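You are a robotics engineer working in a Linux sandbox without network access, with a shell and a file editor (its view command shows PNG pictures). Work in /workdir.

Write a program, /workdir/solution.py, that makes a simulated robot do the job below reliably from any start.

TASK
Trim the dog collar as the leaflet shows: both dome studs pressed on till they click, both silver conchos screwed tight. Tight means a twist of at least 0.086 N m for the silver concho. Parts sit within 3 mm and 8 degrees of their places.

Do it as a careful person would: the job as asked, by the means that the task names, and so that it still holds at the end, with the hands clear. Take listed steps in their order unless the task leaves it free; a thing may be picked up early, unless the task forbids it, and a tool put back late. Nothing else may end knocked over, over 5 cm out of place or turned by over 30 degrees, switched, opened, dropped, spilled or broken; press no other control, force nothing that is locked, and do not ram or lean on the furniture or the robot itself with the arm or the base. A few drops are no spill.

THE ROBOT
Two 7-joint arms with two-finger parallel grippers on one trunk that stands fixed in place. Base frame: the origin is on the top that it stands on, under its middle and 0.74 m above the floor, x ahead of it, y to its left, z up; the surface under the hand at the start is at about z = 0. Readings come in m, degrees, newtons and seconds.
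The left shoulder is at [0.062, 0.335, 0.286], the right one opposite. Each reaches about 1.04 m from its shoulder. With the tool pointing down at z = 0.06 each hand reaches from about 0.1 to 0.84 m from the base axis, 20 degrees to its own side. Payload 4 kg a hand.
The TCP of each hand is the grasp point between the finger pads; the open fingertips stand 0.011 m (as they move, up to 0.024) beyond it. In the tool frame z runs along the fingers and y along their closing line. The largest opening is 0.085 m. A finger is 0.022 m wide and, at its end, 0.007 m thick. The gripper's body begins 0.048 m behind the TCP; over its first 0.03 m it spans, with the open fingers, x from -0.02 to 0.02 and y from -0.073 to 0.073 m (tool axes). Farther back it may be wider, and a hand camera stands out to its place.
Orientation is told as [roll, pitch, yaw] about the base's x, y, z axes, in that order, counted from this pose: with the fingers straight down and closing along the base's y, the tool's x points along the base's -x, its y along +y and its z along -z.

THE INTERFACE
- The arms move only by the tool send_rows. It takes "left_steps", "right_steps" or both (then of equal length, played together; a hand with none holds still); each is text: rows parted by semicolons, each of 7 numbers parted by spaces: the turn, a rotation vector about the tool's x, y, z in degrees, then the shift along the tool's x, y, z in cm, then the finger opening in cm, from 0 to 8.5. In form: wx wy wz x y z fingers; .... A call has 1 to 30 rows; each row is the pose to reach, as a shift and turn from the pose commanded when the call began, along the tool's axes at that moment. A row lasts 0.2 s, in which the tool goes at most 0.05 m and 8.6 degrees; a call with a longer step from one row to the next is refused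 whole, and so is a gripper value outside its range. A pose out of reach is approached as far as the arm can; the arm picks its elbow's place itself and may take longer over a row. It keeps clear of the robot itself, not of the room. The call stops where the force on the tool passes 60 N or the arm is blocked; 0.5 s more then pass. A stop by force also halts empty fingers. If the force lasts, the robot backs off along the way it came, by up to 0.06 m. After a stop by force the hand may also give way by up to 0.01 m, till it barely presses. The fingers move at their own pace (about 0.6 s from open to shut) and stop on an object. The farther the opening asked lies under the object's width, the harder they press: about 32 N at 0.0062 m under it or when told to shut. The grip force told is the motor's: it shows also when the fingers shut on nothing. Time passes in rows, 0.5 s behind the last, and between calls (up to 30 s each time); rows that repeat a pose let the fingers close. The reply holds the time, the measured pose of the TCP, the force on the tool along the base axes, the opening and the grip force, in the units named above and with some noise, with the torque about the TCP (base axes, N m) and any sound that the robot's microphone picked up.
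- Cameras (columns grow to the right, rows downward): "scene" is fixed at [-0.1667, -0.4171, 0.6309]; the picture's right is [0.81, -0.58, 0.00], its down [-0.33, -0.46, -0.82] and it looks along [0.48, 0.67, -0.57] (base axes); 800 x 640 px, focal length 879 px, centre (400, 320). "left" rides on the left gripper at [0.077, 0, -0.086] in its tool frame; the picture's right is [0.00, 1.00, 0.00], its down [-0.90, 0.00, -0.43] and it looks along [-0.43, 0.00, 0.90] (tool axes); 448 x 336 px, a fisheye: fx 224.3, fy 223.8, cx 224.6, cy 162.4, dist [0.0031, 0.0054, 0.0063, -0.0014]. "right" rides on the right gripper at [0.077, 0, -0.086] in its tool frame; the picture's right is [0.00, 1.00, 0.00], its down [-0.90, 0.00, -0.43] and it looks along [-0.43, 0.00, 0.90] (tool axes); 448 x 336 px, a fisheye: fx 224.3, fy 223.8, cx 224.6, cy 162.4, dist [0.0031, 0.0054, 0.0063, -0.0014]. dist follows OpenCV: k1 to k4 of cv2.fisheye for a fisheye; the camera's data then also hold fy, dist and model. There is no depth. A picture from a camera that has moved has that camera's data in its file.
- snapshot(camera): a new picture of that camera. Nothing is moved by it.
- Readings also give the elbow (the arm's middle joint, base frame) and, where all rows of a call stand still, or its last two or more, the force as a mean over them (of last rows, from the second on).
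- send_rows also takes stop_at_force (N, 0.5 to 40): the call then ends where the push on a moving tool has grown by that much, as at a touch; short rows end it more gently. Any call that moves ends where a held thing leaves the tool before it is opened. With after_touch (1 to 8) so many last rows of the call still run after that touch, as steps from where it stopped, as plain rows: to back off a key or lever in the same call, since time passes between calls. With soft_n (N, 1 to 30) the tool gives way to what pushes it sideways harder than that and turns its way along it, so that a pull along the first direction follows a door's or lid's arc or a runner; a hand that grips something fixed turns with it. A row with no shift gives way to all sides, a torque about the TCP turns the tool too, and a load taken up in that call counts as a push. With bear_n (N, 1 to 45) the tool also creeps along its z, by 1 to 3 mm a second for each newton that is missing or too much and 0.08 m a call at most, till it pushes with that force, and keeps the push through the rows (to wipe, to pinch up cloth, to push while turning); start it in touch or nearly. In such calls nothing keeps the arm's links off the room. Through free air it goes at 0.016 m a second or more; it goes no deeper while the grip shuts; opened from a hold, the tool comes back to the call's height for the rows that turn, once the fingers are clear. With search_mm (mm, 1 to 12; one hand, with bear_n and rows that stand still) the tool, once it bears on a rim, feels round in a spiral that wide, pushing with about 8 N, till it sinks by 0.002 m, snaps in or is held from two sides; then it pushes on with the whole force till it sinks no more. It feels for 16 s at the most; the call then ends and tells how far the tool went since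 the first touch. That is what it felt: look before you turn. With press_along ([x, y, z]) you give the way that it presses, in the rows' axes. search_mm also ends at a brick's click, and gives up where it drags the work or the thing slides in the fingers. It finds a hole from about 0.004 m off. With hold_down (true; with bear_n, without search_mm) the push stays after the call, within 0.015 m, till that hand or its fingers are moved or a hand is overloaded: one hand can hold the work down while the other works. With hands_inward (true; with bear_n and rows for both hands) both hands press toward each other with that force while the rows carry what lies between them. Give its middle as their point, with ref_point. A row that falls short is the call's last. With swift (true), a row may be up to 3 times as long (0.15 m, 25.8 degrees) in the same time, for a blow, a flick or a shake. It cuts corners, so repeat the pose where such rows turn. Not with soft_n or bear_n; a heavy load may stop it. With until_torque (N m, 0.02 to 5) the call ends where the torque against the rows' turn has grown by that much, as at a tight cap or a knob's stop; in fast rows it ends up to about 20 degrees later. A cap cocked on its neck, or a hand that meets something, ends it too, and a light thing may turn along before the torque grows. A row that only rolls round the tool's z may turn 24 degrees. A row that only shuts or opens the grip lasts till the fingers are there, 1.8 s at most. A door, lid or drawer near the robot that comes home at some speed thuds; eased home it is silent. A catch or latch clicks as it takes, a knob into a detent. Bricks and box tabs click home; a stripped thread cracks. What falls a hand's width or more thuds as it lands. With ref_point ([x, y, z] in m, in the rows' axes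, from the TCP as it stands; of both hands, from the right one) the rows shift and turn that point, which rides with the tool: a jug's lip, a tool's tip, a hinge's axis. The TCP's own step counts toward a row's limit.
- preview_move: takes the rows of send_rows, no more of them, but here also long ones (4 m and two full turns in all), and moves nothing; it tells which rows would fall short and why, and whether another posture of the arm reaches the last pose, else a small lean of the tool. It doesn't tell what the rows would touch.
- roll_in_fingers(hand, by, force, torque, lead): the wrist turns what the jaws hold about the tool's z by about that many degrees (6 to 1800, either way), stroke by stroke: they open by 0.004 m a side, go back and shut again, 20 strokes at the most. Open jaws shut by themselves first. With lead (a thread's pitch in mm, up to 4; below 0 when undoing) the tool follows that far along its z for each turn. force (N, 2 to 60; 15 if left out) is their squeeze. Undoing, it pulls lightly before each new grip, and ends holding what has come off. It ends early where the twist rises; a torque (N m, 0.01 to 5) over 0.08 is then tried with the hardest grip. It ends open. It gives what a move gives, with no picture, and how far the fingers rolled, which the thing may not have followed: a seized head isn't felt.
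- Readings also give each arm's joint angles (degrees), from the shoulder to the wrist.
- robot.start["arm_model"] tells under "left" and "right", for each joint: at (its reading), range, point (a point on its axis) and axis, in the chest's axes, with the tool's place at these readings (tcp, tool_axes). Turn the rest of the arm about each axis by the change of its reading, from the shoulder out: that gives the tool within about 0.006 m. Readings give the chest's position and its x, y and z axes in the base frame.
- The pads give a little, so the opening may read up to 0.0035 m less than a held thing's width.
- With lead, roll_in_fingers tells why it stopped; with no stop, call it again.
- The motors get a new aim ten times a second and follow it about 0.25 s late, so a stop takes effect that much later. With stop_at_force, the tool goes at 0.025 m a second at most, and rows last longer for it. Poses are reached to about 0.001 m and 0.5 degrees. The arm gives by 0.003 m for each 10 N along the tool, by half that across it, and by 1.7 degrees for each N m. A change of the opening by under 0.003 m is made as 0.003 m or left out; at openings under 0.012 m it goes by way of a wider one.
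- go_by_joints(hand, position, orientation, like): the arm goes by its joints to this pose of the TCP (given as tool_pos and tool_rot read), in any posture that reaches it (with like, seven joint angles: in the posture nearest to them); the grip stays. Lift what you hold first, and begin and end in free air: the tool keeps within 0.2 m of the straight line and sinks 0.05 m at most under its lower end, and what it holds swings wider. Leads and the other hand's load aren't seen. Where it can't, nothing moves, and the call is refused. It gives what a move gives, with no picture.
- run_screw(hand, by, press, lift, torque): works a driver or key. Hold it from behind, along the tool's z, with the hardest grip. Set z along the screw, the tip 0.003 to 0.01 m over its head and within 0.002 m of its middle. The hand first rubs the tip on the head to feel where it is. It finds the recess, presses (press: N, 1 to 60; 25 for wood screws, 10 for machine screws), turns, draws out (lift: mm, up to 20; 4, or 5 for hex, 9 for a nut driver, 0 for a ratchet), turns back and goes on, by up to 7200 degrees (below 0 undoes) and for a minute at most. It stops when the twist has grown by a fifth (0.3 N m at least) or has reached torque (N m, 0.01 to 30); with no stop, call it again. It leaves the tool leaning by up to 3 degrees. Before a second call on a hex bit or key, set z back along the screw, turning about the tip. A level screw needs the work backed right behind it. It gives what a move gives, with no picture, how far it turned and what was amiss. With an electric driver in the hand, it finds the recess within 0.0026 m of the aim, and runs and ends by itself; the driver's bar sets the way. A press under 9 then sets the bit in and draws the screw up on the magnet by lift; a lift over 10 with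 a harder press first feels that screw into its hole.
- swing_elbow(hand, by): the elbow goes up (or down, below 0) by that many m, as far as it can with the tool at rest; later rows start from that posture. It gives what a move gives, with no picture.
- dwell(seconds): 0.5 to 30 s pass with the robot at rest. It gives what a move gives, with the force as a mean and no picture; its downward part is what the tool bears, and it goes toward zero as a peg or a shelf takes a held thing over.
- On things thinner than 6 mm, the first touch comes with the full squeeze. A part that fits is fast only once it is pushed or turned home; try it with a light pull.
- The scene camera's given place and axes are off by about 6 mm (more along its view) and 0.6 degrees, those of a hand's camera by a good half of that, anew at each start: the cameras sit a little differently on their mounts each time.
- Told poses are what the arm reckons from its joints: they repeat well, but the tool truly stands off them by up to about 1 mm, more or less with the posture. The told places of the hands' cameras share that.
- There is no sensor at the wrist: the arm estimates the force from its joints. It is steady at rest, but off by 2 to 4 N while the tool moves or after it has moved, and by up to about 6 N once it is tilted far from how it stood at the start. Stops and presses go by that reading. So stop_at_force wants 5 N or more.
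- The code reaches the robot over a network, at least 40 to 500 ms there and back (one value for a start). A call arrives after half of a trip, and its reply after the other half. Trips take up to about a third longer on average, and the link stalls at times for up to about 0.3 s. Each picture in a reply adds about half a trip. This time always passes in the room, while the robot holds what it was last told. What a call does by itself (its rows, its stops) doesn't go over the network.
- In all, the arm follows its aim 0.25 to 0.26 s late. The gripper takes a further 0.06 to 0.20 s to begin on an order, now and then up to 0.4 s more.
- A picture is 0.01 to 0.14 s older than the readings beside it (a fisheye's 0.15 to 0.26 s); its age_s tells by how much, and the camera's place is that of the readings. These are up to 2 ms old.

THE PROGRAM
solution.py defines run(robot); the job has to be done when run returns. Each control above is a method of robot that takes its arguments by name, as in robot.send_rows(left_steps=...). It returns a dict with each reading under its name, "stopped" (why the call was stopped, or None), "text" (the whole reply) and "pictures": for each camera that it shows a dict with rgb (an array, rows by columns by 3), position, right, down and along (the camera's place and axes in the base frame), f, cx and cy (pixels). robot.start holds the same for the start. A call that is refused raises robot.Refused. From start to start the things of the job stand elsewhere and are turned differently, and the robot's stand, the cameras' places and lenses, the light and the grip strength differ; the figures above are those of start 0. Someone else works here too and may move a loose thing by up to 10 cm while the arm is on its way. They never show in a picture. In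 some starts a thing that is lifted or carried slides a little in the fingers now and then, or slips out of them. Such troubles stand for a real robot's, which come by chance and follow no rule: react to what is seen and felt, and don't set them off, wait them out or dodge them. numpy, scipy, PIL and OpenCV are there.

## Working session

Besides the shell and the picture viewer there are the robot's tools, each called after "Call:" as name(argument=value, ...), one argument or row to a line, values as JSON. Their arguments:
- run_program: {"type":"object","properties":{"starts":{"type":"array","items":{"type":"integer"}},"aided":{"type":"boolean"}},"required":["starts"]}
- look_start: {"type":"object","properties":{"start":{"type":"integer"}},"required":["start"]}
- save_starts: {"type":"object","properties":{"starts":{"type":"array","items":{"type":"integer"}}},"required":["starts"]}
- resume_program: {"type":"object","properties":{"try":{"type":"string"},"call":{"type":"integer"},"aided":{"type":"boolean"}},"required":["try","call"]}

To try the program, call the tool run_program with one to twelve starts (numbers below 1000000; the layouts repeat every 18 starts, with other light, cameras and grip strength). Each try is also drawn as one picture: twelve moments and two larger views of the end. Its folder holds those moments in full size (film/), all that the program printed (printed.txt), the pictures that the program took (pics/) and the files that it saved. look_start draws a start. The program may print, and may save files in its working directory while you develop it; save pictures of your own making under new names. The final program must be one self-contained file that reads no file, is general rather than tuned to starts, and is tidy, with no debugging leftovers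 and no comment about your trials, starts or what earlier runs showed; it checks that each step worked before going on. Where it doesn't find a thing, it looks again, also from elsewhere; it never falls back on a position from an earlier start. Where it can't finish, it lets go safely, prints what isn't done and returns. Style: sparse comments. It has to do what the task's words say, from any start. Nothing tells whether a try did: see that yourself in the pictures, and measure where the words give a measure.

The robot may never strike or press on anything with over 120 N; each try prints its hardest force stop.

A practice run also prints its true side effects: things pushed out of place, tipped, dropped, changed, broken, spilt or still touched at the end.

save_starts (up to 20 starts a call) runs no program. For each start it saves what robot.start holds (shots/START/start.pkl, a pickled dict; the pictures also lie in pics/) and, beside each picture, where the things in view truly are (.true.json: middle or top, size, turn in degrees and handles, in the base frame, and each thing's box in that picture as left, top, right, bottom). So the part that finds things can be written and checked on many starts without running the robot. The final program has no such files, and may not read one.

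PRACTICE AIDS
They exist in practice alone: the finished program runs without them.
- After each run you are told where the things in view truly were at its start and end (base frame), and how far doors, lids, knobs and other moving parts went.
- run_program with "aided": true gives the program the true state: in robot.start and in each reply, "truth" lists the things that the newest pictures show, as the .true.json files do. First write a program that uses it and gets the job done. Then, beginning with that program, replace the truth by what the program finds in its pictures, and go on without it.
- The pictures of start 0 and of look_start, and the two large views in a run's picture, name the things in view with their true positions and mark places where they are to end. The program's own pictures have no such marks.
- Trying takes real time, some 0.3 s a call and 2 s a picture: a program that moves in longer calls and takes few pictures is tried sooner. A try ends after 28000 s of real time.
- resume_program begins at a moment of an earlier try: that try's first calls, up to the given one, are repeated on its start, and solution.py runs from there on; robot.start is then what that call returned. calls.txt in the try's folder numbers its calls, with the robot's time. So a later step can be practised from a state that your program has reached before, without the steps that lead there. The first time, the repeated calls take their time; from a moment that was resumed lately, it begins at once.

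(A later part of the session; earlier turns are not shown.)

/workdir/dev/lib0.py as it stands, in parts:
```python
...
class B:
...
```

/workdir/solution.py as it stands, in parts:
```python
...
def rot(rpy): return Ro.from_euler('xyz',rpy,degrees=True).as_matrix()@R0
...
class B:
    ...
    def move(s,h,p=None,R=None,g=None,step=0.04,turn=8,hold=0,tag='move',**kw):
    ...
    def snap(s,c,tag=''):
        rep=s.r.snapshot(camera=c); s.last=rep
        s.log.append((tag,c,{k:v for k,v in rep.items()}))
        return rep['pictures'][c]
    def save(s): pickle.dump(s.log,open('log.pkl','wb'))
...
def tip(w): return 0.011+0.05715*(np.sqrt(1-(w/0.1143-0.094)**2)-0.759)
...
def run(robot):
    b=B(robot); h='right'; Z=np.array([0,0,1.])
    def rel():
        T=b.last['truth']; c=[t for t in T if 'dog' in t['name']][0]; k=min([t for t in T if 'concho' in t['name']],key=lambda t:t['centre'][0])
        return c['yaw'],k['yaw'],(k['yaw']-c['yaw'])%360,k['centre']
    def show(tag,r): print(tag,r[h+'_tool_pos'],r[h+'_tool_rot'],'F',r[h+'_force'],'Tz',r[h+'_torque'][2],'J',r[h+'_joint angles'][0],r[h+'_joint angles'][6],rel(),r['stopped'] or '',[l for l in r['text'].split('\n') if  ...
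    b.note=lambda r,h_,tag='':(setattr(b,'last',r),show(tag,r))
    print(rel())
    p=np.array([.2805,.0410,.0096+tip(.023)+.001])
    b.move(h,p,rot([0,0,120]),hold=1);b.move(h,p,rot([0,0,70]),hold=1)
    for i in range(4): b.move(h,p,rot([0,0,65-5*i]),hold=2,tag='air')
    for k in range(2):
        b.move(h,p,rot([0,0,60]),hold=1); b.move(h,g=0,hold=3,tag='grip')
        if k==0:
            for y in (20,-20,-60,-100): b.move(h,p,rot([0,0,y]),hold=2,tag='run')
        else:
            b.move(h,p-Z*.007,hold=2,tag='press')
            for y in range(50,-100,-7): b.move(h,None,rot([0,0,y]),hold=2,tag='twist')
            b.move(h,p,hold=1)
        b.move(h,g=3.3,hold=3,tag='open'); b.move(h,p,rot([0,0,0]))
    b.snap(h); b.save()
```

Call:
resume_program(
  try="008_start13",
  call=108,
  aided=true,
)

```text
start 13: the program ran to its end; ended at 349 s after 43 calls; force stops 0; side effects: none; picture: runs/009_start13/film.png
truly, at the start (base frame, m): dog collar middle [0.293, 0.111, 0.006], turned 82.0 degrees; brass plate middle [0.412, 0.088, 0.018], turned -88.0 degrees; leather rosette middle [0.406, 0.283, 0.019], turned -88.0 degrees; leather rosette middle [0.416, -0.045, 0.019], turned -88.0 degrees; silver concho middle [0.408, 0.218, 0.022], turned 92.0 degrees; dome stud middle [0.41, 0.165, 0.022], turned 92.0 degrees; silver concho middle [0.418, -0.107, 0.022], turned 92.0 degrees; dome stud middle [0.415, 0.011, 0.022], turned 92.0 degrees; collar leaflet middle [0.584, 0.081, 0.133], turned -91.0 degrees; peg board middle [0.412, 0.09, 0.01], turned -88.0 degrees; maul head middle [0.42, -0.295, 0.031], turned -90.0 degrees; leather ring middle [0.33, -0.24, 0.006], turned -90.0 degrees; leather ring middle [0.26, -0.24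, 0.006], turned -90.0 degrees; leather ring middle [0.33, -0.31, 0.006], turned -90.0 degrees; leather ring middle [0.26, -0.31, 0.006], turned -90.0 degrees
truly, at the end (base frame, m): dog collar middle [0.302, 0.109, 0.006], turned 73.0 degrees; brass plate middle [0.303, 0.113, 0.006], turned -107.0 degrees; leather rosette middle [0.406, 0.283, 0.019], turned -88.0 degrees; leather rosette middle [0.28, 0.04, 0.007], turned -98.0 degrees; silver concho middle [0.408, 0.218, 0.022], turned 92.0 degrees; dome stud middle [0.41, 0.165, 0.022], turned 92.0 degrees; silver concho middle [0.28, 0.04, 0.014], turned -111.0 degrees; dome stud middle [0.415, 0.011, 0.022], turned 92.0 degrees; peg board middle [0.412, 0.09, 0.01], turned -88.0 degrees; leather ring middle [0.33, -0.24, 0.006], turned -90.0 degrees; collar leaflet middle [0.584, 0.081, 0.133], turned -91.0 degrees; leather ring middle [0.33, -0.31, 0.006], turned -90.0 degrees; maul head middle [0.42, -0.295, 0.031], turned -90.0 degrees
4])  
twist [0.2815, 0.0417, 0.034] [-0.1, 0.0, 101.6] F [-1.2, -2.0, 15.1] Tz -0.03 J 101.3 -78.2 (73.0, -14.0, 273.0, [0.282, 0.041, 0.014])  
twist [0.2815, 0.0417, 0.0339] [-0.2, -0.2, 94.7] F [0.5, -2.3, 14.5] Tz -0.03 J 101.8 -84.2 (73.0, -21.0, 266.0, [0.282, 0.041, 0.014])  
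twist [0.2816, 0.0418, 0.0339] [-0.1, -0.1, 87.6] F [0.9, -0.5, 13.7] Tz -0.03 J 101.9 -91.4 (73.0, -28.0, 259.0, [0.282, 0.041, 0.014])  
twist [0.2816, 0.0418, 0.0338] [-0.2, -0.2, 80.6] F [2.1, -0.7, 13.7] Tz 0.01 J 102.1 -98.0 (73.0, -35.0, 252.0, [0.282, 0.041, 0.014])  
twist [0.2816, 0.0418, 0.0338] [-0.2, -0.2, 73.3] F [1.2, -2.4, 12.2] Tz -0.18 J 102.5 -104.8 (73.0, -42.0, 245.0, [0.282, 0.041, 0.014])  
twist [0.2816, 0.0417, 0.0338] [-0.3, -0.3, 66.5] F [3.2, -0.7, 10.8] Tz 0.05 J 102.7 -111.4 (73.0, -49.0, 238.0, [0.282, 0.041, 0.014])  
twist [0.2816, 0.0418, 0.0339] [-0.3, -0.2, 59.8] F [2.7, -0.3, 12.6] Tz -0.09 J 102.8 -118.1 (73.0, -55.0, 232.0, [0.282, 0.041, 0.014])  
twist [0.2816, 0.0418, 0.0339] [-0.3, -0.2, 52.5] F [1.1, -2.1, 12.2] Tz -0.02 J 103.1 -125.1 (73.0, -62.0, 225.0, [0.281, 0.041, 0.014])  
twist [0.2815, 0.0418, 0.0339] [-0.3, -0.3, 45.5] F [1.4, 0.3, 11.6] Tz -0.08 J 103.2 -131.9 (73.0, -69.0, 218.0, [0.281, 0.041, 0.014])  
twist [0.2815, 0.0417, 0.0338] [-0.3, -0.3, 38.7] F [0.4, 0.4, 12.1] Tz -0.03 J 103.4 -138.6 (73.0, -76.0, 211.0, [0.281, 0.041, 0.014])  
twist [0.2815, 0.0417, 0.0338] [-0.3, -0.3, 31.5] F [2.2, 0.9, 12.8] Tz -0.08 J 103.6 -145.5 (73.0, -83.0, 204.0, [0.281, 0.041, 0.014])  
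twist [0.2815, 0.0416, 0.0337] [-0.2, -0.3, 24.7] F [0.7, 0.0, 12.3] Tz -0.03 J 103.6 -152.0 (73.0, -90.0, 197.0, [0.281, 0.041, 0.014])  
twist [0.2815, 0.0417, 0.0337] [-0.3, -0.2, 17.7] F [1.8, -1.1, 11.5] Tz -0.04 J 103.6 -159.2 (73.0, -97.0, 190.0, [0.281, 0.041, 0.014])  
twist [0.2815, 0.0417, 0.0336] [-0.3, -0.3, 10.5] F [1.5, -2.3, 11.6] Tz -0.05 J 103.9 -166.0 (73.0, -104.0, 183.0, [0.281, 0.041, 0.014])  
twist [0.2815, 0.0415, 0.0335] [0.1, -0.3, 3.5] F [0.4, -2.5, 12.6] Tz -0.07 J 103.8 -172.5 (73.0, -111.0, 176.0, [0.281, 0.041, 0.014])  
move [0.2802, 0.0402, 0.0347] [-0.1, 0.0, 3.5] F [1.2, -0.9, 0.5] Tz 0.09 J 103.7 -172.5 (73.0, -111.0, 176.0, [0.28, 0.04, 0.015])  
open [0.2801, 0.0403, 0.0348] [-0.1, 0.0, 3.6] F [1.2, -0.8, 0.5] Tz 0.11 J 103.8 -172.6 (73.0, -111.0, 176.0, [0.28, 0.04, 0.014])  
move [0.2803, 0.0406, 0.0358] [-0.1, 0.1, 100.7] F [0.5, -0.9, 0.3] Tz -0.09 J 101.6 -79.3 (73.0, -111.0, 176.0, [0.28, 0.04, 0.014])
```

```bash
cd /workdir; d=$(ls -d runs/*/ | tail -1); echo $d; cut -c1-200 $d/printed.txt | head -34
```

```text
runs/009_start13/
(77.0, 103.0, 26.0, [0.281, 0.041, 0.014])
move [0.28, 0.0414, 0.0353] [0.1, 0.1, 120.0] F [-0.6, -1.2, 0.0] Tz -0.09 J 73.0 -97.9 (77.0, 103.0, 26.0, [0.281, 0.041, 0.014])  
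move [0.2798, 0.0409, 0.0355] [0.0, 0.0, 70.0] F [1.1, -0.4, 1.0] Tz -0.09 J 81.8 -135.4 (77.0, 103.0, 26.0, [0.281, 0.041, 0.014])  
air [0.2802, 0.0409, 0.0355] [-0.1, 0.0, 65.1] F [0.3, -0.8, 0.8] Tz -0.1 J 82.5 -139.1 (77.0, 103.0, 26.0, [0.281, 0.041, 0.014])  
air [0.2805, 0.0411, 0.0348] [-0.1, 0.0, 60.2] F [2.1, -0.4, 1.5] Tz -0.01 J 83.3 -142.9 (77.0, 103.0, 26.0, [0.281, 0.041, 0.014])  
air [0.2806, 0.0404, 0.0353] [-0.1, -0.1, 55.3] F [1.5, -1.0, 0.2] Tz -0.04 J 84.0 -146.7 (77.0, 103.0, 26.0, [0.281, 0.041, 0.014])  
air [0.2801, 0.0407, 0.0353] [0.0, -0.1, 50.3] F [1.6, -0.3, -0.2] Tz -0.03 J 84.9 -150.7 (77.0, 103.0, 26.0, [0.281, 0.041, 0.014])  
move [0.2801, 0.0406, 0.0357] [-0.1, 0.0, 60.1] F [0.3, -1.1, 0.4] Tz -0.03 J 83.4 -143.1 (77.0, 103.0, 26.0, [0.281, 0.041, 0.014])  
grip [0.2801, 0.0408, 0.0349] [-0.1, 0.0, 60.1] F [-0.1, -1.0, 0.3] Tz -0.06 J 83.4 -143.0 (77.0, 103.0, 26.0, [0.281, 0.041, 0.014])  
run [0.2801, 0.0408, 0.0347] [-0.1, 0.1, 20.2] F [1.6, -0.9, -0.8] Tz -0.01 J 92.0 -171.9 (73.0, 64.0, 351.0, [0.281, 0.041, 0.014])  
run [0.2804, 0.0414, 0.0347] [-0.3, -0.1, 0.7] F [0.2, 0.7, 1.3] Tz -0.08 J 104.0 -175.5 (73.0, 44.0, 331.0, [0.281, 0.041, 0.014])  
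run [0.2803, 0.0411, 0.0347] [-0.3, -0.1, 0.6] F [0.4, 0.8, 1.4] Tz -0.06 J 104.0 -175.5 (73.0, 44.0, 331.0, [0.281, 0.041, 0.014])  
run [0.2803, 0.0411, 0.0347] [-0.3, -0.1, 0.6] F [0.2, 0.8, 1.4] Tz -0.07 J 104.0 -175.5 (73.0, 44.0, 331.0, [0.281, 0.041, 0.014])  
open [0.2803, 0.0411, 0.0357] [-0.3, -0.1, 0.6] F [-0.1, 0.3, 0.7] Tz -0.14 J 104.1 -175.6 (73.0, 44.0, 331.0, [0.281, 0.04, 0.014])  
move [0.28, 0.041, 0.0351] [0.0, 0.2, 100.8] F [-0.7, -0.1, 0.3] Tz -0.09 J 101.7 -78.9 (73.0, 44.0, 331.0, [0.281, 0.04, 0.014])  
move [0.2806, 0.0412, 0.0356] [0.1, 0.1, 160.6] F [0.9, 0.3, 0.2] Tz 0.01 J 98.7 -23.1 (73.0, 44.0, 331.0, [0.281, 0.04, 0.014])  
grip [0.2805, 0.0411, 0.0349] [0.2, 0.1, 160.7] F [0.8, 0.2, 0.6] Tz 0.06 J 98.7 -23.1 (73.0, 44.0, 331.0, [0.281, 0.04, 0.014])  
press [0.2806, 0.0411, 0.0349] [0.2, 0.0, 160.6] F [-1.5, -2.4, 14.5] Tz 0.06 J 98.5 -23.1 (73.0, 44.0, 331.0, [0.281, 0.04, 0.014])  
twist [0.2807, 0.0413, 0.0348] [0.0, 0.3, 150.7] F [-0.8, -2.6, 13.6] Tz -0.11 J 99.3 -32.5 (73.0, 34.0, 321.0, [0.282, 0.041, 0.014])  
twist [0.2808, 0.0414, 0.0347] [0.0, 0.1, 143.6] F [-0.6, -1.8, 14.2] Tz -0.02 J 99.4 -39.0 (73.0, 27.0, 314.0, [0.282, 0.041, 0.014])  
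twist [0.2809, 0.0414, 0.0346] [-0.2, -0.1, 137.0] F [-1.1, -1.8, 14.3] Tz -0.17 J 100.0 -44.5 (73.0, 21.0, 308.0, [0.282, 0.041, 0.014])  
twist [0.2809, 0.0415, 0.0345] [-0.2, 0.2, 129.6] F [-1.1, -1.5, 12.8] Tz 0.03 J 100.5 -51.8 (73.0, 13.0, 300.0, [0.282, 0.041, 0.014])  
twist [0.2812, 0.0415, 0.0343] [-0.1, 0.0, 122.6] F [-0.7, -1.9, 15.0] Tz -0.09 J 100.5 -58.4 (73.0, 7.0, 294.0, [0.282, 0.041, 0.014])  
twist [0.2813, 0.0415, 0.0342] [0.0, -0.1, 115.8] F [0.5, -2.0, 14.1] Tz -0.02 J 100.9 -64.4 (73.0, 0.0, 287.0, [0.282, 0.041, 0.014])  
twist [0.2813, 0.0417, 0.034] [-0.2, 0.2, 108.6] F [-0.7, -2.7, 13.2] Tz 0.03 J 101.3 -71.6 (73.0, -7.0, 280.0, [0.282, 0.041, 0.014])  
twist [0.2815, 0.0417, 0.034] [-0.1, 0.0, 101.6] F [-1.2, -2.0, 15.1] Tz -0.03 J 101.3 -78.2 (73.0, -14.0, 273.0, [0.282, 0.041, 0.014])  
twist [0.2815, 0.0417, 0.0339] [-0.2, -0.2, 94.7] F [0.5, -2.3, 14.5] Tz -0.03 J 101.8 -84.2 (73.0, -21.0, 266.0, [0.282, 0.041, 0.014])  
twist [0.2816, 0.0418, 0.0339] [-0.1, -0.1, 87.6] F [0.9, -0.5, 13.7] Tz -0.03 J 101.9 -91.4 (73.0, -28.0, 259.0, [0.282, 0.041, 0.014])  
twist [0.2816, 0.0418, 0.0338] [-0.2, -0.2, 80.6] F [2.1, -0.7, 13.7] Tz 0.01 J 102.1 -98.0 (73.0, -35.0, 252.0, [0.282, 0.041, 0.014])  
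twist [0.2816, 0.0418, 0.0338] [-0.2, -0.2, 73.3] F [1.2, -2.4, 12.2] Tz -0.18 J 102.5 -104.8 (73.0, -42.0, 245.0, [0.282, 0.041, 0.014])  
twist [0.2816, 0.0417, 0.0338] [-0.3, -0.3, 66.5] F [3.2, -0.7, 10.8] Tz 0.05 J 102.7 -111.4 (73.0, -49.0, 238.0, [0.282, 0.041, 0.014])  
twist [0.2816, 0.0418, 0.0339] [-0.3, -0.2, 59.8] F [2.7, -0.3, 12.6] Tz -0.09 J 102.8 -118.1 (73.0, -55.0, 232.0, [0.282, 0.041, 0.014])  
twist [0.2816, 0.0418, 0.0339] [-0.3, -0.2, 52.5] F [1.1, -2.1, 12.2] Tz -0.02 J 103.1 -125.1 (73.0, -62.0, 225.0, [0.281, 0.041, 0.014])  
twist [0.2815, 0.0418, 0.0339] [-0.3, -0.3, 45.5] F [1.4, 0.3, 11.6] Tz -0.08 J 103.2 -131.9 (73.0, -69.0, 218.0, [0.281, 0.041, 0.014])  
```

```bash
cd /workdir; tail -1 runs/009_start13/calls.txt; python3 - <<'E'
s=open('solution.py').read()
i=s.index("    p=np.array([.2805")
s=s[:i]+'''    p=np.array([.2803,.0405,.0092+tip(.023)+.001])
    for k in range(2):
        b.move(h,p,rot([0,0,160]),hold=1); b.move(h,g=0,hold=3,tag='grip')
        b.move(h,p-Z*.007,hold=2,tag='press')
        for y in ([130,115]+list(range(110,10,-4)) if k==0 else range(150,10,-10)): b.move(h,None,rot([0,0,y]),hold=3,tag='twist')
        b.move(h,p,hold=1)
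        b.move(h,g=3.3,hold=3,tag='open')
    b.snap(h); b.save()
'''
s=s.replace("""r[h+'_joint angles'][0],r[h+'_joint angles'][6],rel()""","r[h+'_joint angles'][6],rel()[:3]").replace("print(tag,r[h+'_tool_pos'],r[h+'_tool_rot'],'F'","print(tag,r[h+'_tool_pos'][2],r[h+'_tool_rot'][2],r[h+'_gripper_width'],'F'")
open('solution.py','w').write(s)
E
```

```text
151 348.4 s snapshot
```

Call:
resume_program(
  try="009_start13",
  call=151,
  aided=true,
)

```text
start 13: the program ran to its end; ended at 435 s after 52 calls; force stops 0; side effects: none; picture: runs/010_start13/film.png
truly, at the start (base frame, m): dog collar middle [0.293, 0.111, 0.006], turned 82.0 degrees; brass plate middle [0.412, 0.088, 0.018], turned -88.0 degrees; leather rosette middle [0.406, 0.283, 0.019], turned -88.0 degrees; leather rosette middle [0.416, -0.045, 0.019], turned -88.0 degrees; silver concho middle [0.408, 0.218, 0.022], turned 92.0 degrees; dome stud middle [0.41, 0.165, 0.022], turned 92.0 degrees; silver concho middle [0.418, -0.107, 0.022], turned 92.0 degrees; dome stud middle [0.415, 0.011, 0.022], turned 92.0 degrees; collar leaflet middle [0.584, 0.081, 0.133], turned -91.0 degrees; peg board middle [0.412, 0.09, 0.01], turned -88.0 degrees; maul head middle [0.42, -0.295, 0.031], turned -90.0 degrees; leather ring middle [0.33, -0.24, 0.006], turned -90.0 degrees; leather ring middle [0.26, -0.24, 0.006], turned -90.0 degrees; leather ring middle [0.33, -0.31, 0.006], turned -90.0 degrees; leather ring middle [0.26, -0.31, 0.006], turned -90.0 degrees
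truly, at the end (base frame, m): dog collar middle [0.302, 0.109, 0.006], turned 72.0 degrees; brass plate middle [0.303, 0.112, 0.006], turned -108.0 degrees; leather rosette middle [0.408, 0.283, 0.019], turned -88.0 degrees; leather rosette middle [0.279, 0.04, 0.006], turned -99.0 degrees; silver concho middle [0.41, 0.218, 0.022], turned 92.0 degrees; dome stud middle [0.411, 0.165, 0.022], turned 92.0 degrees; silver concho middle [0.279, 0.04, 0.014], turned 171.0 degrees; dome stud middle [0.415, 0.011, 0.022], turned 92.0 degrees; peg board middle [0.413, 0.09, 0.01], turned -88.0 degrees; leather ring middle [0.33, -0.24, 0.006], turned -90.0 degrees; collar leaflet middle [0.584, 0.081, 0.133], turned -91.0 degrees; leather ring middle [0.33, -0.31, 0.006], turned -90.0 degrees; maul head middle [0.42, -0.295, 0.031], turned -90.0 degrees
4] Tz -0.02 J -131.3 (72.0, 176.0, 104.0)  
twist 0.0326 42.4 0.022 F [1.5, -0.9, 9.8] Tz 0.07 J -134.9 (72.0, 176.0, 104.0)  
twist 0.0326 38.5 0.0224 F [1.2, -0.6, 10.8] Tz 0.27 J -138.5 (72.0, 176.0, 104.0)  
twist 0.0326 34.6 0.0224 F [1.2, -1.7, 11.4] Tz 0.27 J -142.3 (72.0, 176.0, 104.0)  
twist 0.0326 30.6 0.0228 F [1.3, 0.0, 10.4] Tz 0.26 J -146.3 (72.0, 176.0, 104.0)  
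twist 0.0326 26.6 0.0228 F [0.8, -0.6, 10.5] Tz 0.24 J -150.2 (72.0, 176.0, 104.0)  
twist 0.0326 22.4 0.0228 F [2.6, 1.5, 10.7] Tz 0.04 J -154.3 (72.0, 176.0, 104.0)  
twist 0.0326 18.4 0.0224 F [1.1, 0.0, 11.4] Tz 0.1 J -157.9 (72.0, 176.0, 104.0)  
twist 0.0326 14.2 0.0224 F [0.2, -2.5, 10.5] Tz 0.01 J -162.2 (72.0, 176.0, 104.0)  
move 0.0341 14.0 0.0224 F [0.6, -0.5, -0.9] Tz -0.04 J -162.4 (72.0, 176.0, 104.0)  
open 0.0342 14.0 0.0332 F [0.6, -0.4, -0.8] Tz -0.07 J -162.4 (72.0, 176.0, 104.0)  
move 0.0347 160.2 0.0332 F [0.6, -1.5, -0.1] Tz -0.09 J -24.5 (72.0, 176.0, 104.0)  
grip 0.0345 160.1 0.022 F [0.6, -1.4, -0.2] Tz -0.02 J -24.5 (72.0, 176.0, 104.0)  
press 0.0345 160.1 0.022 F [-2.9, -4.9, 15.7] Tz -0.05 J -24.5 (72.0, 176.0, 104.0)  
twist 0.0328 150.5 0.0228 F [-1.3, -4.3, 12.2] Tz 0.22 J -32.8 (72.0, 176.0, 104.0)  
twist 0.0327 140.5 0.0228 F [-1.0, -4.2, 12.2] Tz 0.13 J -41.9 (72.0, 175.0, 103.0)  
twist 0.0327 130.4 0.022 F [1.3, -5.4, 12.4] Tz 0.13 J -51.0 (72.0, 175.0, 103.0)  
twist 0.0327 120.7 0.0224 F [-1.0, -3.7, 12.5] Tz 0.3 J -60.3 (72.0, 173.0, 101.0)  
twist 0.0325 110.6 0.0228 F [-2.0, -2.6, 11.8] Tz 0.06 J -69.5 (72.0, 172.0, 100.0)  
twist 0.0325 100.3 0.0224 F [0.0, -4.1, 12.0] Tz 0.12 J -79.4 (72.0, 172.0, 100.0)  
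twist 0.0326 90.9 0.0224 F [-2.5, -2.6, 11.9] Tz 0.3 J -88.5 (72.0, 172.0, 100.0)  
twist 0.0326 80.4 0.0228 F [-2.3, -3.3, 11.2] Tz 0.11 J -98.3 (72.0, 172.0, 100.0)  
twist 0.0327 70.1 0.0224 F [-0.8, -2.2, 11.0] Tz 0.1 J -108.1 (72.0, 172.0, 100.0)  
twist 0.0327 60.7 0.0224 F [-0.7, -1.0, 10.2] Tz 0.29 J -117.1 (72.0, 172.0, 100.0)  
twist 0.0327 50.6 0.0228 F [0.8, 1.2, 11.1] Tz 0.19 J -127.0 (72.0, 172.0, 100.0)  
twist 0.0327 40.4 0.0224 F [-1.0, -1.6, 11.1] Tz -0.03 J -136.8 (72.0, 172.0, 100.0)  
twist 0.0327 30.7 0.0224 F [2.4, -0.3, 11.4] Tz 0.28 J -146.3 (72.0, 171.0, 99.0)  
twist 0.0327 20.4 0.0228 F [0.8, 0.4, 10.1] Tz 0.18 J -156.2 (72.0, 171.0, 99.0)  
move 0.0339 20.0 0.0228 F [1.0, -1.2, -0.2] Tz -0.06 J -156.6 (72.0, 170.0, 98.0)  
open 0.0349 20.1 0.0328 F [1.3, -1.5, 0.4] Tz -0.05 J -156.7 (72.0, 171.0, 99.0)
```

```bash
cd /workdir; d=$(ls -d runs/*/ | tail -1); echo $d; cut -c1-200 $d/printed.txt | head -24
```

```text
runs/010_start13/
(73.0, -111.0, 176.0, [0.28, 0.04, 0.014])
move 0.0346 160.1 0.0335 F [0.9, -1.2, -0.6] Tz -0.04 J -24.2 (73.0, -111.0, 176.0)  
grip 0.0346 160.0 0.0228 F [0.8, -1.0, -0.7] Tz -0.03 J -24.3 (73.0, -111.0, 176.0)  
press 0.0345 160.0 0.0228 F [-1.8, -4.5, 15.6] Tz 0.0 J -24.2 (73.0, -111.0, 176.0)  
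twist 0.0344 129.9 0.0228 F [-1.3, -3.7, 16.3] Tz -0.02 J -51.5 (73.0, -141.0, 146.0)  
twist 0.0341 115.0 0.0228 F [-2.6, -3.6, 17.0] Tz -0.09 J -65.7 (73.0, -156.0, 131.0)  
twist 0.0341 110.4 0.0228 F [-2.2, -3.0, 17.2] Tz 0.08 J -69.9 (73.0, -161.0, 126.0)  
twist 0.0339 106.1 0.0228 F [-1.7, -2.8, 16.7] Tz 0.08 J -74.2 (73.0, -164.0, 123.0)  
twist 0.0337 102.3 0.0228 F [0.9, -1.8, 14.2] Tz 0.13 J -77.7 (73.0, -167.0, 120.0)  
twist 0.033 98.2 0.0228 F [-0.3, -2.3, 11.6] Tz 0.01 J -81.3 (73.0, -167.0, 120.0)  
twist 0.0325 94.2 0.0224 F [-0.5, -1.2, 10.7] Tz 0.08 J -85.2 (73.0, -168.0, 119.0)  
twist 0.0325 90.3 0.0224 F [0.0, -0.9, 11.1] Tz 0.05 J -88.8 (73.0, -168.0, 119.0)  
twist 0.0325 86.2 0.022 F [0.7, -1.3, 10.3] Tz 0.13 J -92.6 (73.0, -171.0, 116.0)  
twist 0.0325 82.4 0.022 F [0.5, -2.7, 11.8] Tz 0.06 J -96.4 (73.0, -173.0, 114.0)  
twist 0.0325 78.7 0.022 F [0.7, -2.2, 11.0] Tz 0.18 J -99.9 (73.0, -176.0, 111.0)  
twist 0.0325 74.4 0.022 F [1.5, -0.4, 11.1] Tz 0.19 J -103.9 (73.0, -179.0, 108.0)  
twist 0.0325 70.6 0.0224 F [-0.1, -1.3, 11.7] Tz 0.18 J -107.4 (72.0, 179.0, 107.0)  
twist 0.0326 66.7 0.0224 F [-0.4, -2.1, 11.7] Tz 0.22 J -111.5 (72.0, 177.0, 105.0)  
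twist 0.0326 62.5 0.0228 F [0.7, -1.2, 10.8] Tz 0.25 J -115.7 (72.0, 177.0, 105.0)  
twist 0.0326 58.6 0.0228 F [0.4, -2.2, 11.3] Tz 0.2 J -119.2 (72.0, 177.0, 105.0)  
twist 0.0326 54.6 0.0228 F [0.3, -1.8, 11.1] Tz 0.16 J -122.9 (72.0, 177.0, 105.0)  
twist 0.0326 50.3 0.0228 F [0.5, -1.6, 10.7] Tz 0.03 J -127.3 (72.0, 176.0, 104.0)  
twist 0.0326 46.1 0.0224 F [0.7, -1.8, 11.4] Tz -0.02 J -131.3 (72.0, 176.0, 104.0)  
twist 0.0326 42.4 0.022 F [1.5, -0.9, 9.8] Tz 0.07 J -134.9 (72.0, 176.0, 104.0)  
```

```bash
cd /workdir; sed -n 73,98p runs/007_start13/calls.txt | tr '\n' ';'; cat dev/lib0.py > solution.py; cat >> solution.py <<'E'
def run(robot):
    b=B(robot); h='right'; Z=np.array([0,0,1.]); b.grip[h]=0
    def rel():
        T=b.last['truth']; c=[t for t in T if 'dog' in t['name']][0]; k=min([t for t in T if 'concho' in t['name']],key=lambda t:t['centre'][0])
        return c['centre'],c['yaw'],k['centre'],k['tilt']
    def show(tag,r): print(tag,r['time_s'],r[h+'_tool_pos'],'Fz',r[h+'_force'][2],rel(),r['stopped'] or '',[l for l in r['text'].split('\n') if not l.startswith(('left','right','chest','time_s'))] or '')
    b.note=lambda r,h_,tag='':(setattr(b,'last',r),show(tag,r))
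    p=np.array([.2827,.0399,.0395]); R=rot([0,0,0])
    for dx in (3,2,1.5,1.0,0.5):
        q=p+[dx*1e-3,0,0]
        b.move(h,q+Z*.002,R,hold=1,tag='over'); b.move(h,q-Z*.004,R,hold=2,step=.001,tag=f'touch {dx}')
        b.move(h,q+Z*.004,R,hold=1,tag='up')
        if rel()[0][2]>0.0065: break
    b.save()
E
```

```text
73 96.4 s send_rows;74 98.6 s send_rows;75 100.5 s send_rows;76 102.3 s send_rows;77 102.5 s snapshot;78 104.2 s send_rows;79 106.1 s send_rows;80 107.5 s send_rows;81 108.8 s send_rows;82 110.2 s send_rows;83 111.5 s send_rows;84 111.8 s snapshot;85 114.0 s send_rows;86 115.6 s send_rows;87 115.8 s snapshot;88 117.9 s send_rows;89 119.9 s send_rows;90 121.8 s send_rows;91 123.3 s send_rows;92 123.6 s snapshot;93 125.5 s send_rows;94 127.4 s send_rows;95 128.8 s send_rows;96 130.1 s send_rows;97 131.4 s send_rows;98 131.7 s snapshot;
```

Call:
resume_program(
  try="007_start13",
  call=94,
  aided=true,
)

```text
start 13: the program ran to its end; ended at 137 s after 6 calls; force stops 0; side effects: collar concho1 is still touched; picture: runs/011_start13/film.png
truly, at the start (base frame, m): dog collar middle [0.293, 0.111, 0.006], turned 82.0 degrees; brass plate middle [0.412, 0.088, 0.018], turned -88.0 degrees; leather rosette middle [0.406, 0.283, 0.019], turned -88.0 degrees; leather rosette middle [0.416, -0.045, 0.019], turned -88.0 degrees; silver concho middle [0.408, 0.218, 0.022], turned 92.0 degrees; dome stud middle [0.41, 0.165, 0.022], turned 92.0 degrees; silver concho middle [0.418, -0.107, 0.022], turned 92.0 degrees; dome stud middle [0.415, 0.011, 0.022], turned 92.0 degrees; collar leaflet middle [0.584, 0.081, 0.133], turned -91.0 degrees; peg board middle [0.412, 0.09, 0.01], turned -88.0 degrees; maul head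 middle [0.42, -0.295, 0.031], turned -90.0 degrees; leather ring middle [0.33, -0.24, 0.006], turned -90.0 degrees; leather ring middle [0.26, -0.24, 0.006], turned -90.0 degrees; leather ring middle [0.33, -0.31, 0.006], turned -90.0 degrees; leather ring middle [0.26, -0.31, 0.006], turned -90.0 degrees
truly, at the end (base frame, m): dog collar middle [0.296, 0.111, 0.012], turned 83.0 degrees; brass plate middle [0.296, 0.115, 0.011], turned -97.0 degrees; leather rosette middle [0.406, 0.283, 0.019], turned -88.0 degrees; leather rosette middle [0.287, 0.04, 0.012], turned -83.0 degrees; silver concho middle [0.408, 0.218, 0.022], turned 92.0 degrees; dome stud middle [0.41, 0.165, 0.022], turned 92.0 degrees; silver concho middle [0.287, 0.039, 0.024], turned 109.0 degrees; dome stud middle [0.415, 0.011, 0.022], turned 92.0 degrees; peg board middle [0.412, 0.09, 0.01], turned -88.0 degrees; leather ring middle [0.26, -0.24, 0.006], turned -90.0 degrees; leather ring middle [0.33, -0.24, 0.006], turned -90.0 degrees; collar leaflet middle [0.584, 0.081, 0.133], turned -91.0 degrees; leather ring middle [0.33, -0.31, 0.006], turned -90.0 degrees; maul head middle [0.42, -0.295, 0.031], turned -90.0 degrees
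over 128.6 [0.2862, 0.0405, 0.042] Fz 0.3 ([0.293, 0.111, 0.006], 83.0, [0.286, 0.04, 0.022], 0)  
touch 3 130.9 [0.2863, 0.0409, 0.0387] Fz 7.9 ([0.293, 0.111, 0.006], 83.0, [0.286, 0.04, 0.018], 0)  
up 132.0 [0.2861, 0.0402, 0.0438] Fz -0.1 ([0.293, 0.111, 0.006], 83.0, [0.286, 0.04, 0.024], 0)  
over 133.2 [0.2859, 0.0402, 0.0418] Fz 0.9 ([0.293, 0.111, 0.006], 83.0, [0.286, 0.04, 0.021], 0)  
touch 2 135.5 [0.285, 0.0403, 0.0374] Fz 5.4 ([0.296, 0.112, 0.006], 83.0, [0.287, 0.04, 0.018], 0)  
up 136.7 [0.2849, 0.0398, 0.0432] Fz -2.4 ([0.296, 0.111, 0.012], 83.0, [0.287, 0.039, 0.024], 0)
```

```bash
cd /workdir; ls; ls dev runs; cat dev/lib0.py; cat dev/cam0.py; cat dev/kin.py; cat dev/mont.py
```

```text
dev
pics
runs
shots
solution.py
start0
dev:
a.png
b.png
cal13.npz
cam0.py
kin.py
lib0.py
m_left0.png
m_left1.png
m_right0.png
m_right1.png
m_scene0.png
m_scene1.png
mont.py
t1.py
t2.py
t3.py

runs:
002_start19
003_start13
004_start13
005_start13
006_start13
007_start13
008_start13
009_start13
010_start13
011_start13
import numpy as np, cv2, pickle
from scipy.spatial.transform import Rotation as Ro
R0=np.diag([-1.,1,-1])
def rot(rpy): return Ro.from_euler('xyz',rpy,degrees=True).as_matrix()@R0
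def rpy(R): return Ro.from_matrix(R@R0).as_euler('xyz',degrees=True)
class B:
    def __init__(s,robot):
        s.r=robot; s.last=robot.start; s.log=[]; s.grip={h:min(8.5,s.last[h+'_gripper_width']*100) for h in('left','right')}
        s.cmd={h:s.pose(h) for h in('left','right')}
    def pose(s,h): return np.array(s.last[h+'_tool_pos']),rot(s.last[h+'_tool_rot'])
    def note(s,rep,h,tag=''):
        s.last=rep
        print(tag,'t',rep['time_s'],rep[h+'_tool_pos'],rep[h+'_tool_rot'],'F',rep[h+'_force'],'T',rep[h+'_torque'],'w',rep[h+'_gripper_width'],rep[h+'_grip_force'],rep['stopped'] or '')
        for l in rep['text'].split('\n'):
            if not l.startswith(('left_','right_','chest','time_s','right joints','left joints')): print('    |',l)
        return rep
    def move(s,h,p=None,R=None,g=None,step=0.04,turn=8,hold=0,tag='move',**kw):
        p0,Ra=s.cmd[h]
        p=p0 if p is None else np.array(p,float); R=Ra if R is None else R
        if g is not None: s.grip[h]=g
        d=Ra.T@(p-p0); w=Ro.from_matrix(Ra.T@R).as_rotvec(degrees=True)
        n=int(max(1,np.ceil(np.linalg.norm(d)/step),np.ceil(np.linalg.norm(w)/turn)))
        if n+hold>30:
            k=(30-hold)/n*0.99
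            s.move(h,p0+k*(p-p0),Ra@Ro.from_rotvec(k*w,degrees=True).as_matrix(),None,step,turn,0,tag,**kw)
            return s.move(h,p,R,None,step,turn,hold,tag,**kw)
        fr=[(i+1)/n for i in range(n)]+[1]*hold
        rows='; '.join(' '.join(f'{v:.4f}' for v in [*(w*f),*(d*f*100),s.grip[h]]) for f in fr)
        rep=s.r.send_rows(**{h+'_steps':rows},**kw)
        s.note(rep,h,tag)
        s.cmd[h]=(p,R) if rep['stopped'] is None and 'bear_n' not in kw else s.pose(h)
        return rep
    def snap(s,c,tag=''):
        rep=s.r.snapshot(camera=c); s.last=rep
        s.log.append((tag,c,{k:v for k,v in rep.items()}))
        return rep['pictures'][c]
    def save(s): pickle.dump(s.log,open('log.pkl','wb'))
    def fine(s,h,p,R,n=3,tol=1.5e-4):
        p=np.array(p,float)
        for i in range(n):
            q,Q=s.pose(h); e=p-q
            if np.linalg.norm(e)<tol: break
            c,C=s.cmd[h]; s.move(h,c+e,R@Q.T@C,hold=1,tag='fine %s'%np.round(e*1e3,1))
    def go(s,h,p,R,g=None,**kw):
        s.move(h,p,R,g,hold=1,**kw); s.fine(h,p,R)
    def tru(s,name):
        print('   TRUTH',[(t['name'],t['centre'],t['yaw'],t['tilt'],t['foot_top_z'],{k:v for k,v in t.items() if k not in('name','centre','size','yaw','tilt','foot_top_z','box')}) for t in s.last.get('truth',[]) if any(n in t['name'] for n in name)])
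def tip(w): return 0.011+0.05715*(np.sqrt(1-(w/0.1143-0.094)**2)-0.759)
def sync(b,h,up=0.03):
    b.move(h,b.cmd[h][0]+[0,0,up],hold=1,step=.01); b.cmd[h]=b.pose(h)
def raw(b,h,rows,tag,**kw):
    r=b.r.send_rows(**{h+'_steps':'; '.join(' '.join(f'{v:.4f}' for v in x) for x in rows)},**kw); b.note(r,h,tag); b.cmd[h]=b.pose(h); return r
import pickle,cv2,numpy as np
from scipy.spatial.transform import Rotation as Ro
from scipy.optimize import least_squares
class V:
    def __init__(s,pic):
        s.rgb=pic['rgb']; s.p0=np.array(pic['position'],float)
        M=np.array([pic['right'],pic['down'],pic['along']],float).T
        u,_,vt=np.linalg.svd(M); s.R0=u@vt
        s.f=np.array([pic['f'],pic.get('fy',pic['f'])]); s.c=np.array([pic['cx'],pic['cy']]); s.k=np.array(pic['dist'])
        s.set(np.zeros(6))
    def set(s,e):
        s.p=s.p0+s.R0@e[:3]; s.R=s.R0@Ro.from_rotvec(e[3:6]).as_matrix()
    def proj(s,P):
        q=(np.asarray(P)-s.p)@s.R; r=np.hypot(q[...,0],q[...,1])+1e-12; t=np.arctan2(r,q[...,2]); t2=t*t
        d=t*(1+t2*(s.k[0]+t2*(s.k[1]+t2*(s.k[2]+t2*s.k[3]))))
        return q[...,:2]*(d/r)[...,None]*s.f+s.c
    def ray(s,uv):
        m=(np.asarray(uv,float)-s.c)/s.f; d=np.linalg.norm(m,axis=-1)+1e-12; t=d.copy()
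        for _ in range(6):
            t2=t*t; t=d/(1+t2*(s.k[0]+t2*(s.k[1]+t2*(s.k[2]+t2*s.k[3]))))
        return np.concatenate([m*(np.sin(t)/d)[...,None],np.cos(t)[...,None]],-1)@s.R.T
    def hit(s,uv,z):
        r=s.ray(uv); return s.p+r*((z-s.p[2])/r[...,2])[...,None]
    def patch(s,o,ex,ey,nx,ny,img=None):
        i,j=np.meshgrid(np.arange(nx)-(nx-1)/2,np.arange(ny)-(ny-1)/2)
        uv=s.proj(np.asarray(o)+i[...,None]*np.asarray(ex)+j[...,None]*np.asarray(ey)).astype(np.float32)
        return cv2.remap(s.rgb if img is None else img,uv[...,0],uv[...,1],cv2.INTER_CUBIC)
def load(run): return [V(r['pictures'][c]) for t,c,r in pickle.load(open(run+'/log.pkl','rb'))]
import pickle,json,numpy as np
from scipy.spatial.transform import Rotation as Ro
R0=np.diag([-1.,1,-1])
class Kin:
    def __init__(s,st,h):
        m=st['arm_model'][h]
        s.at=np.radians(m['at']); s.lim=np.radians(m['range'])
        C=np.array(st['chest axes']).T; c=np.array(st['chest position'])
        s.P=np.array(m['point'])@C.T+c; s.A=np.array(m['axis'])@C.T
        s.A/=np.linalg.norm(s.A,axis=1)[:,None]
        s.tcp=C@np.array(m['tcp'])+c; s.R=C@np.array(m['tool_axes']).T
    def fk(s,q):
        R=np.eye(3);t=np.zeros(3);P=[];A=[]
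        for i in range(7):
            p=R@s.P[i]+t;a=R@s.A[i];P.append(p);A.append(a)
            Q=Ro.from_rotvec(a*(q[i]-s.at[i])).as_matrix()
            R=Q@R;t=Q@(t-p)+p
        return R@s.tcp+t,R@s.R,np.array(P),np.array(A)
if __name__=='__main__':
    st=pickle.load(open('shots/0/start.pkl','rb'))
    for h in('left','right'):
        k=Kin(st,h)
        for j4 in (2,20,40,130,140,145):
            q=np.radians([0,0,0,j4,0,0,0]);p,R,P,A=k.fk(q);print(h,j4,np.linalg.norm(P[5]-P[1]).round(3),np.linalg.norm(p-P[5]).round(3))
        print(k.fk(np.zeros(7)))
    for s in range(18):
        t=json.load(open(f'shots/{s}/pics/000_right.true.json'))['things']
        o=[]
        for x in t:
            c=np.array(x['centre'][:2])
            if x['name']=='dog collar':
                u=np.array([np.cos(np.radians(x['yaw'])),np.sin(np.radians(x['yaw']))])
                if u[1]<0:u=-u
                for d in(-.2,-.075,0,.075,.2): o.append((f'c{d}',c+d*u))
            elif x['name'].split()[-1] in('plate','rosette','concho','stud'): o.append((x['name'].split()[-1][:2],c))
        o=o[:5]+sorted(o[5:],key=lambda a:a[1][1])
        print(s,' '.join(f"{n}:{np.linalg.norm(c-[.06,.33]):.2f}/{np.linalg.norm(c-[.06,-.33]):.2f}" for n,c in o))
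import sys,pickle,cv2,numpy as np
def mont(ims,nc,path):
    while len(ims)%nc: ims.append(np.zeros_like(ims[0]))
    cv2.imwrite(path,np.vstack([np.hstack(ims[i:i+nc]) for i in range(0,len(ims),nc)]))
if __name__=='__main__':
    L=pickle.load(open(sys.argv[1]+'/log.pkl','rb')); idx=eval(sys.argv[2]); sc=float(sys.argv[3]); nc=int(sys.argv[4])
    crop=eval(sys.argv[5]) if len(sys.argv)>5 else None
    ims=[]
    for i in idx:
        tag,c,rep=L[i]; im=rep['pictures'][c]['rgb'][:,:,::-1]
        if crop: im=im[crop[1]:crop[3],crop[0]:crop[2]]
        im=cv2.resize(im,None,fx=sc,fy=sc,interpolation=cv2.INTER_CUBIC)
        cv2.putText(im,f'{i} {tag}',(5,20),0,0.6,(0,255,255),2); ims.append(im)
    mont(ims,nc,'dev/a.png')
```

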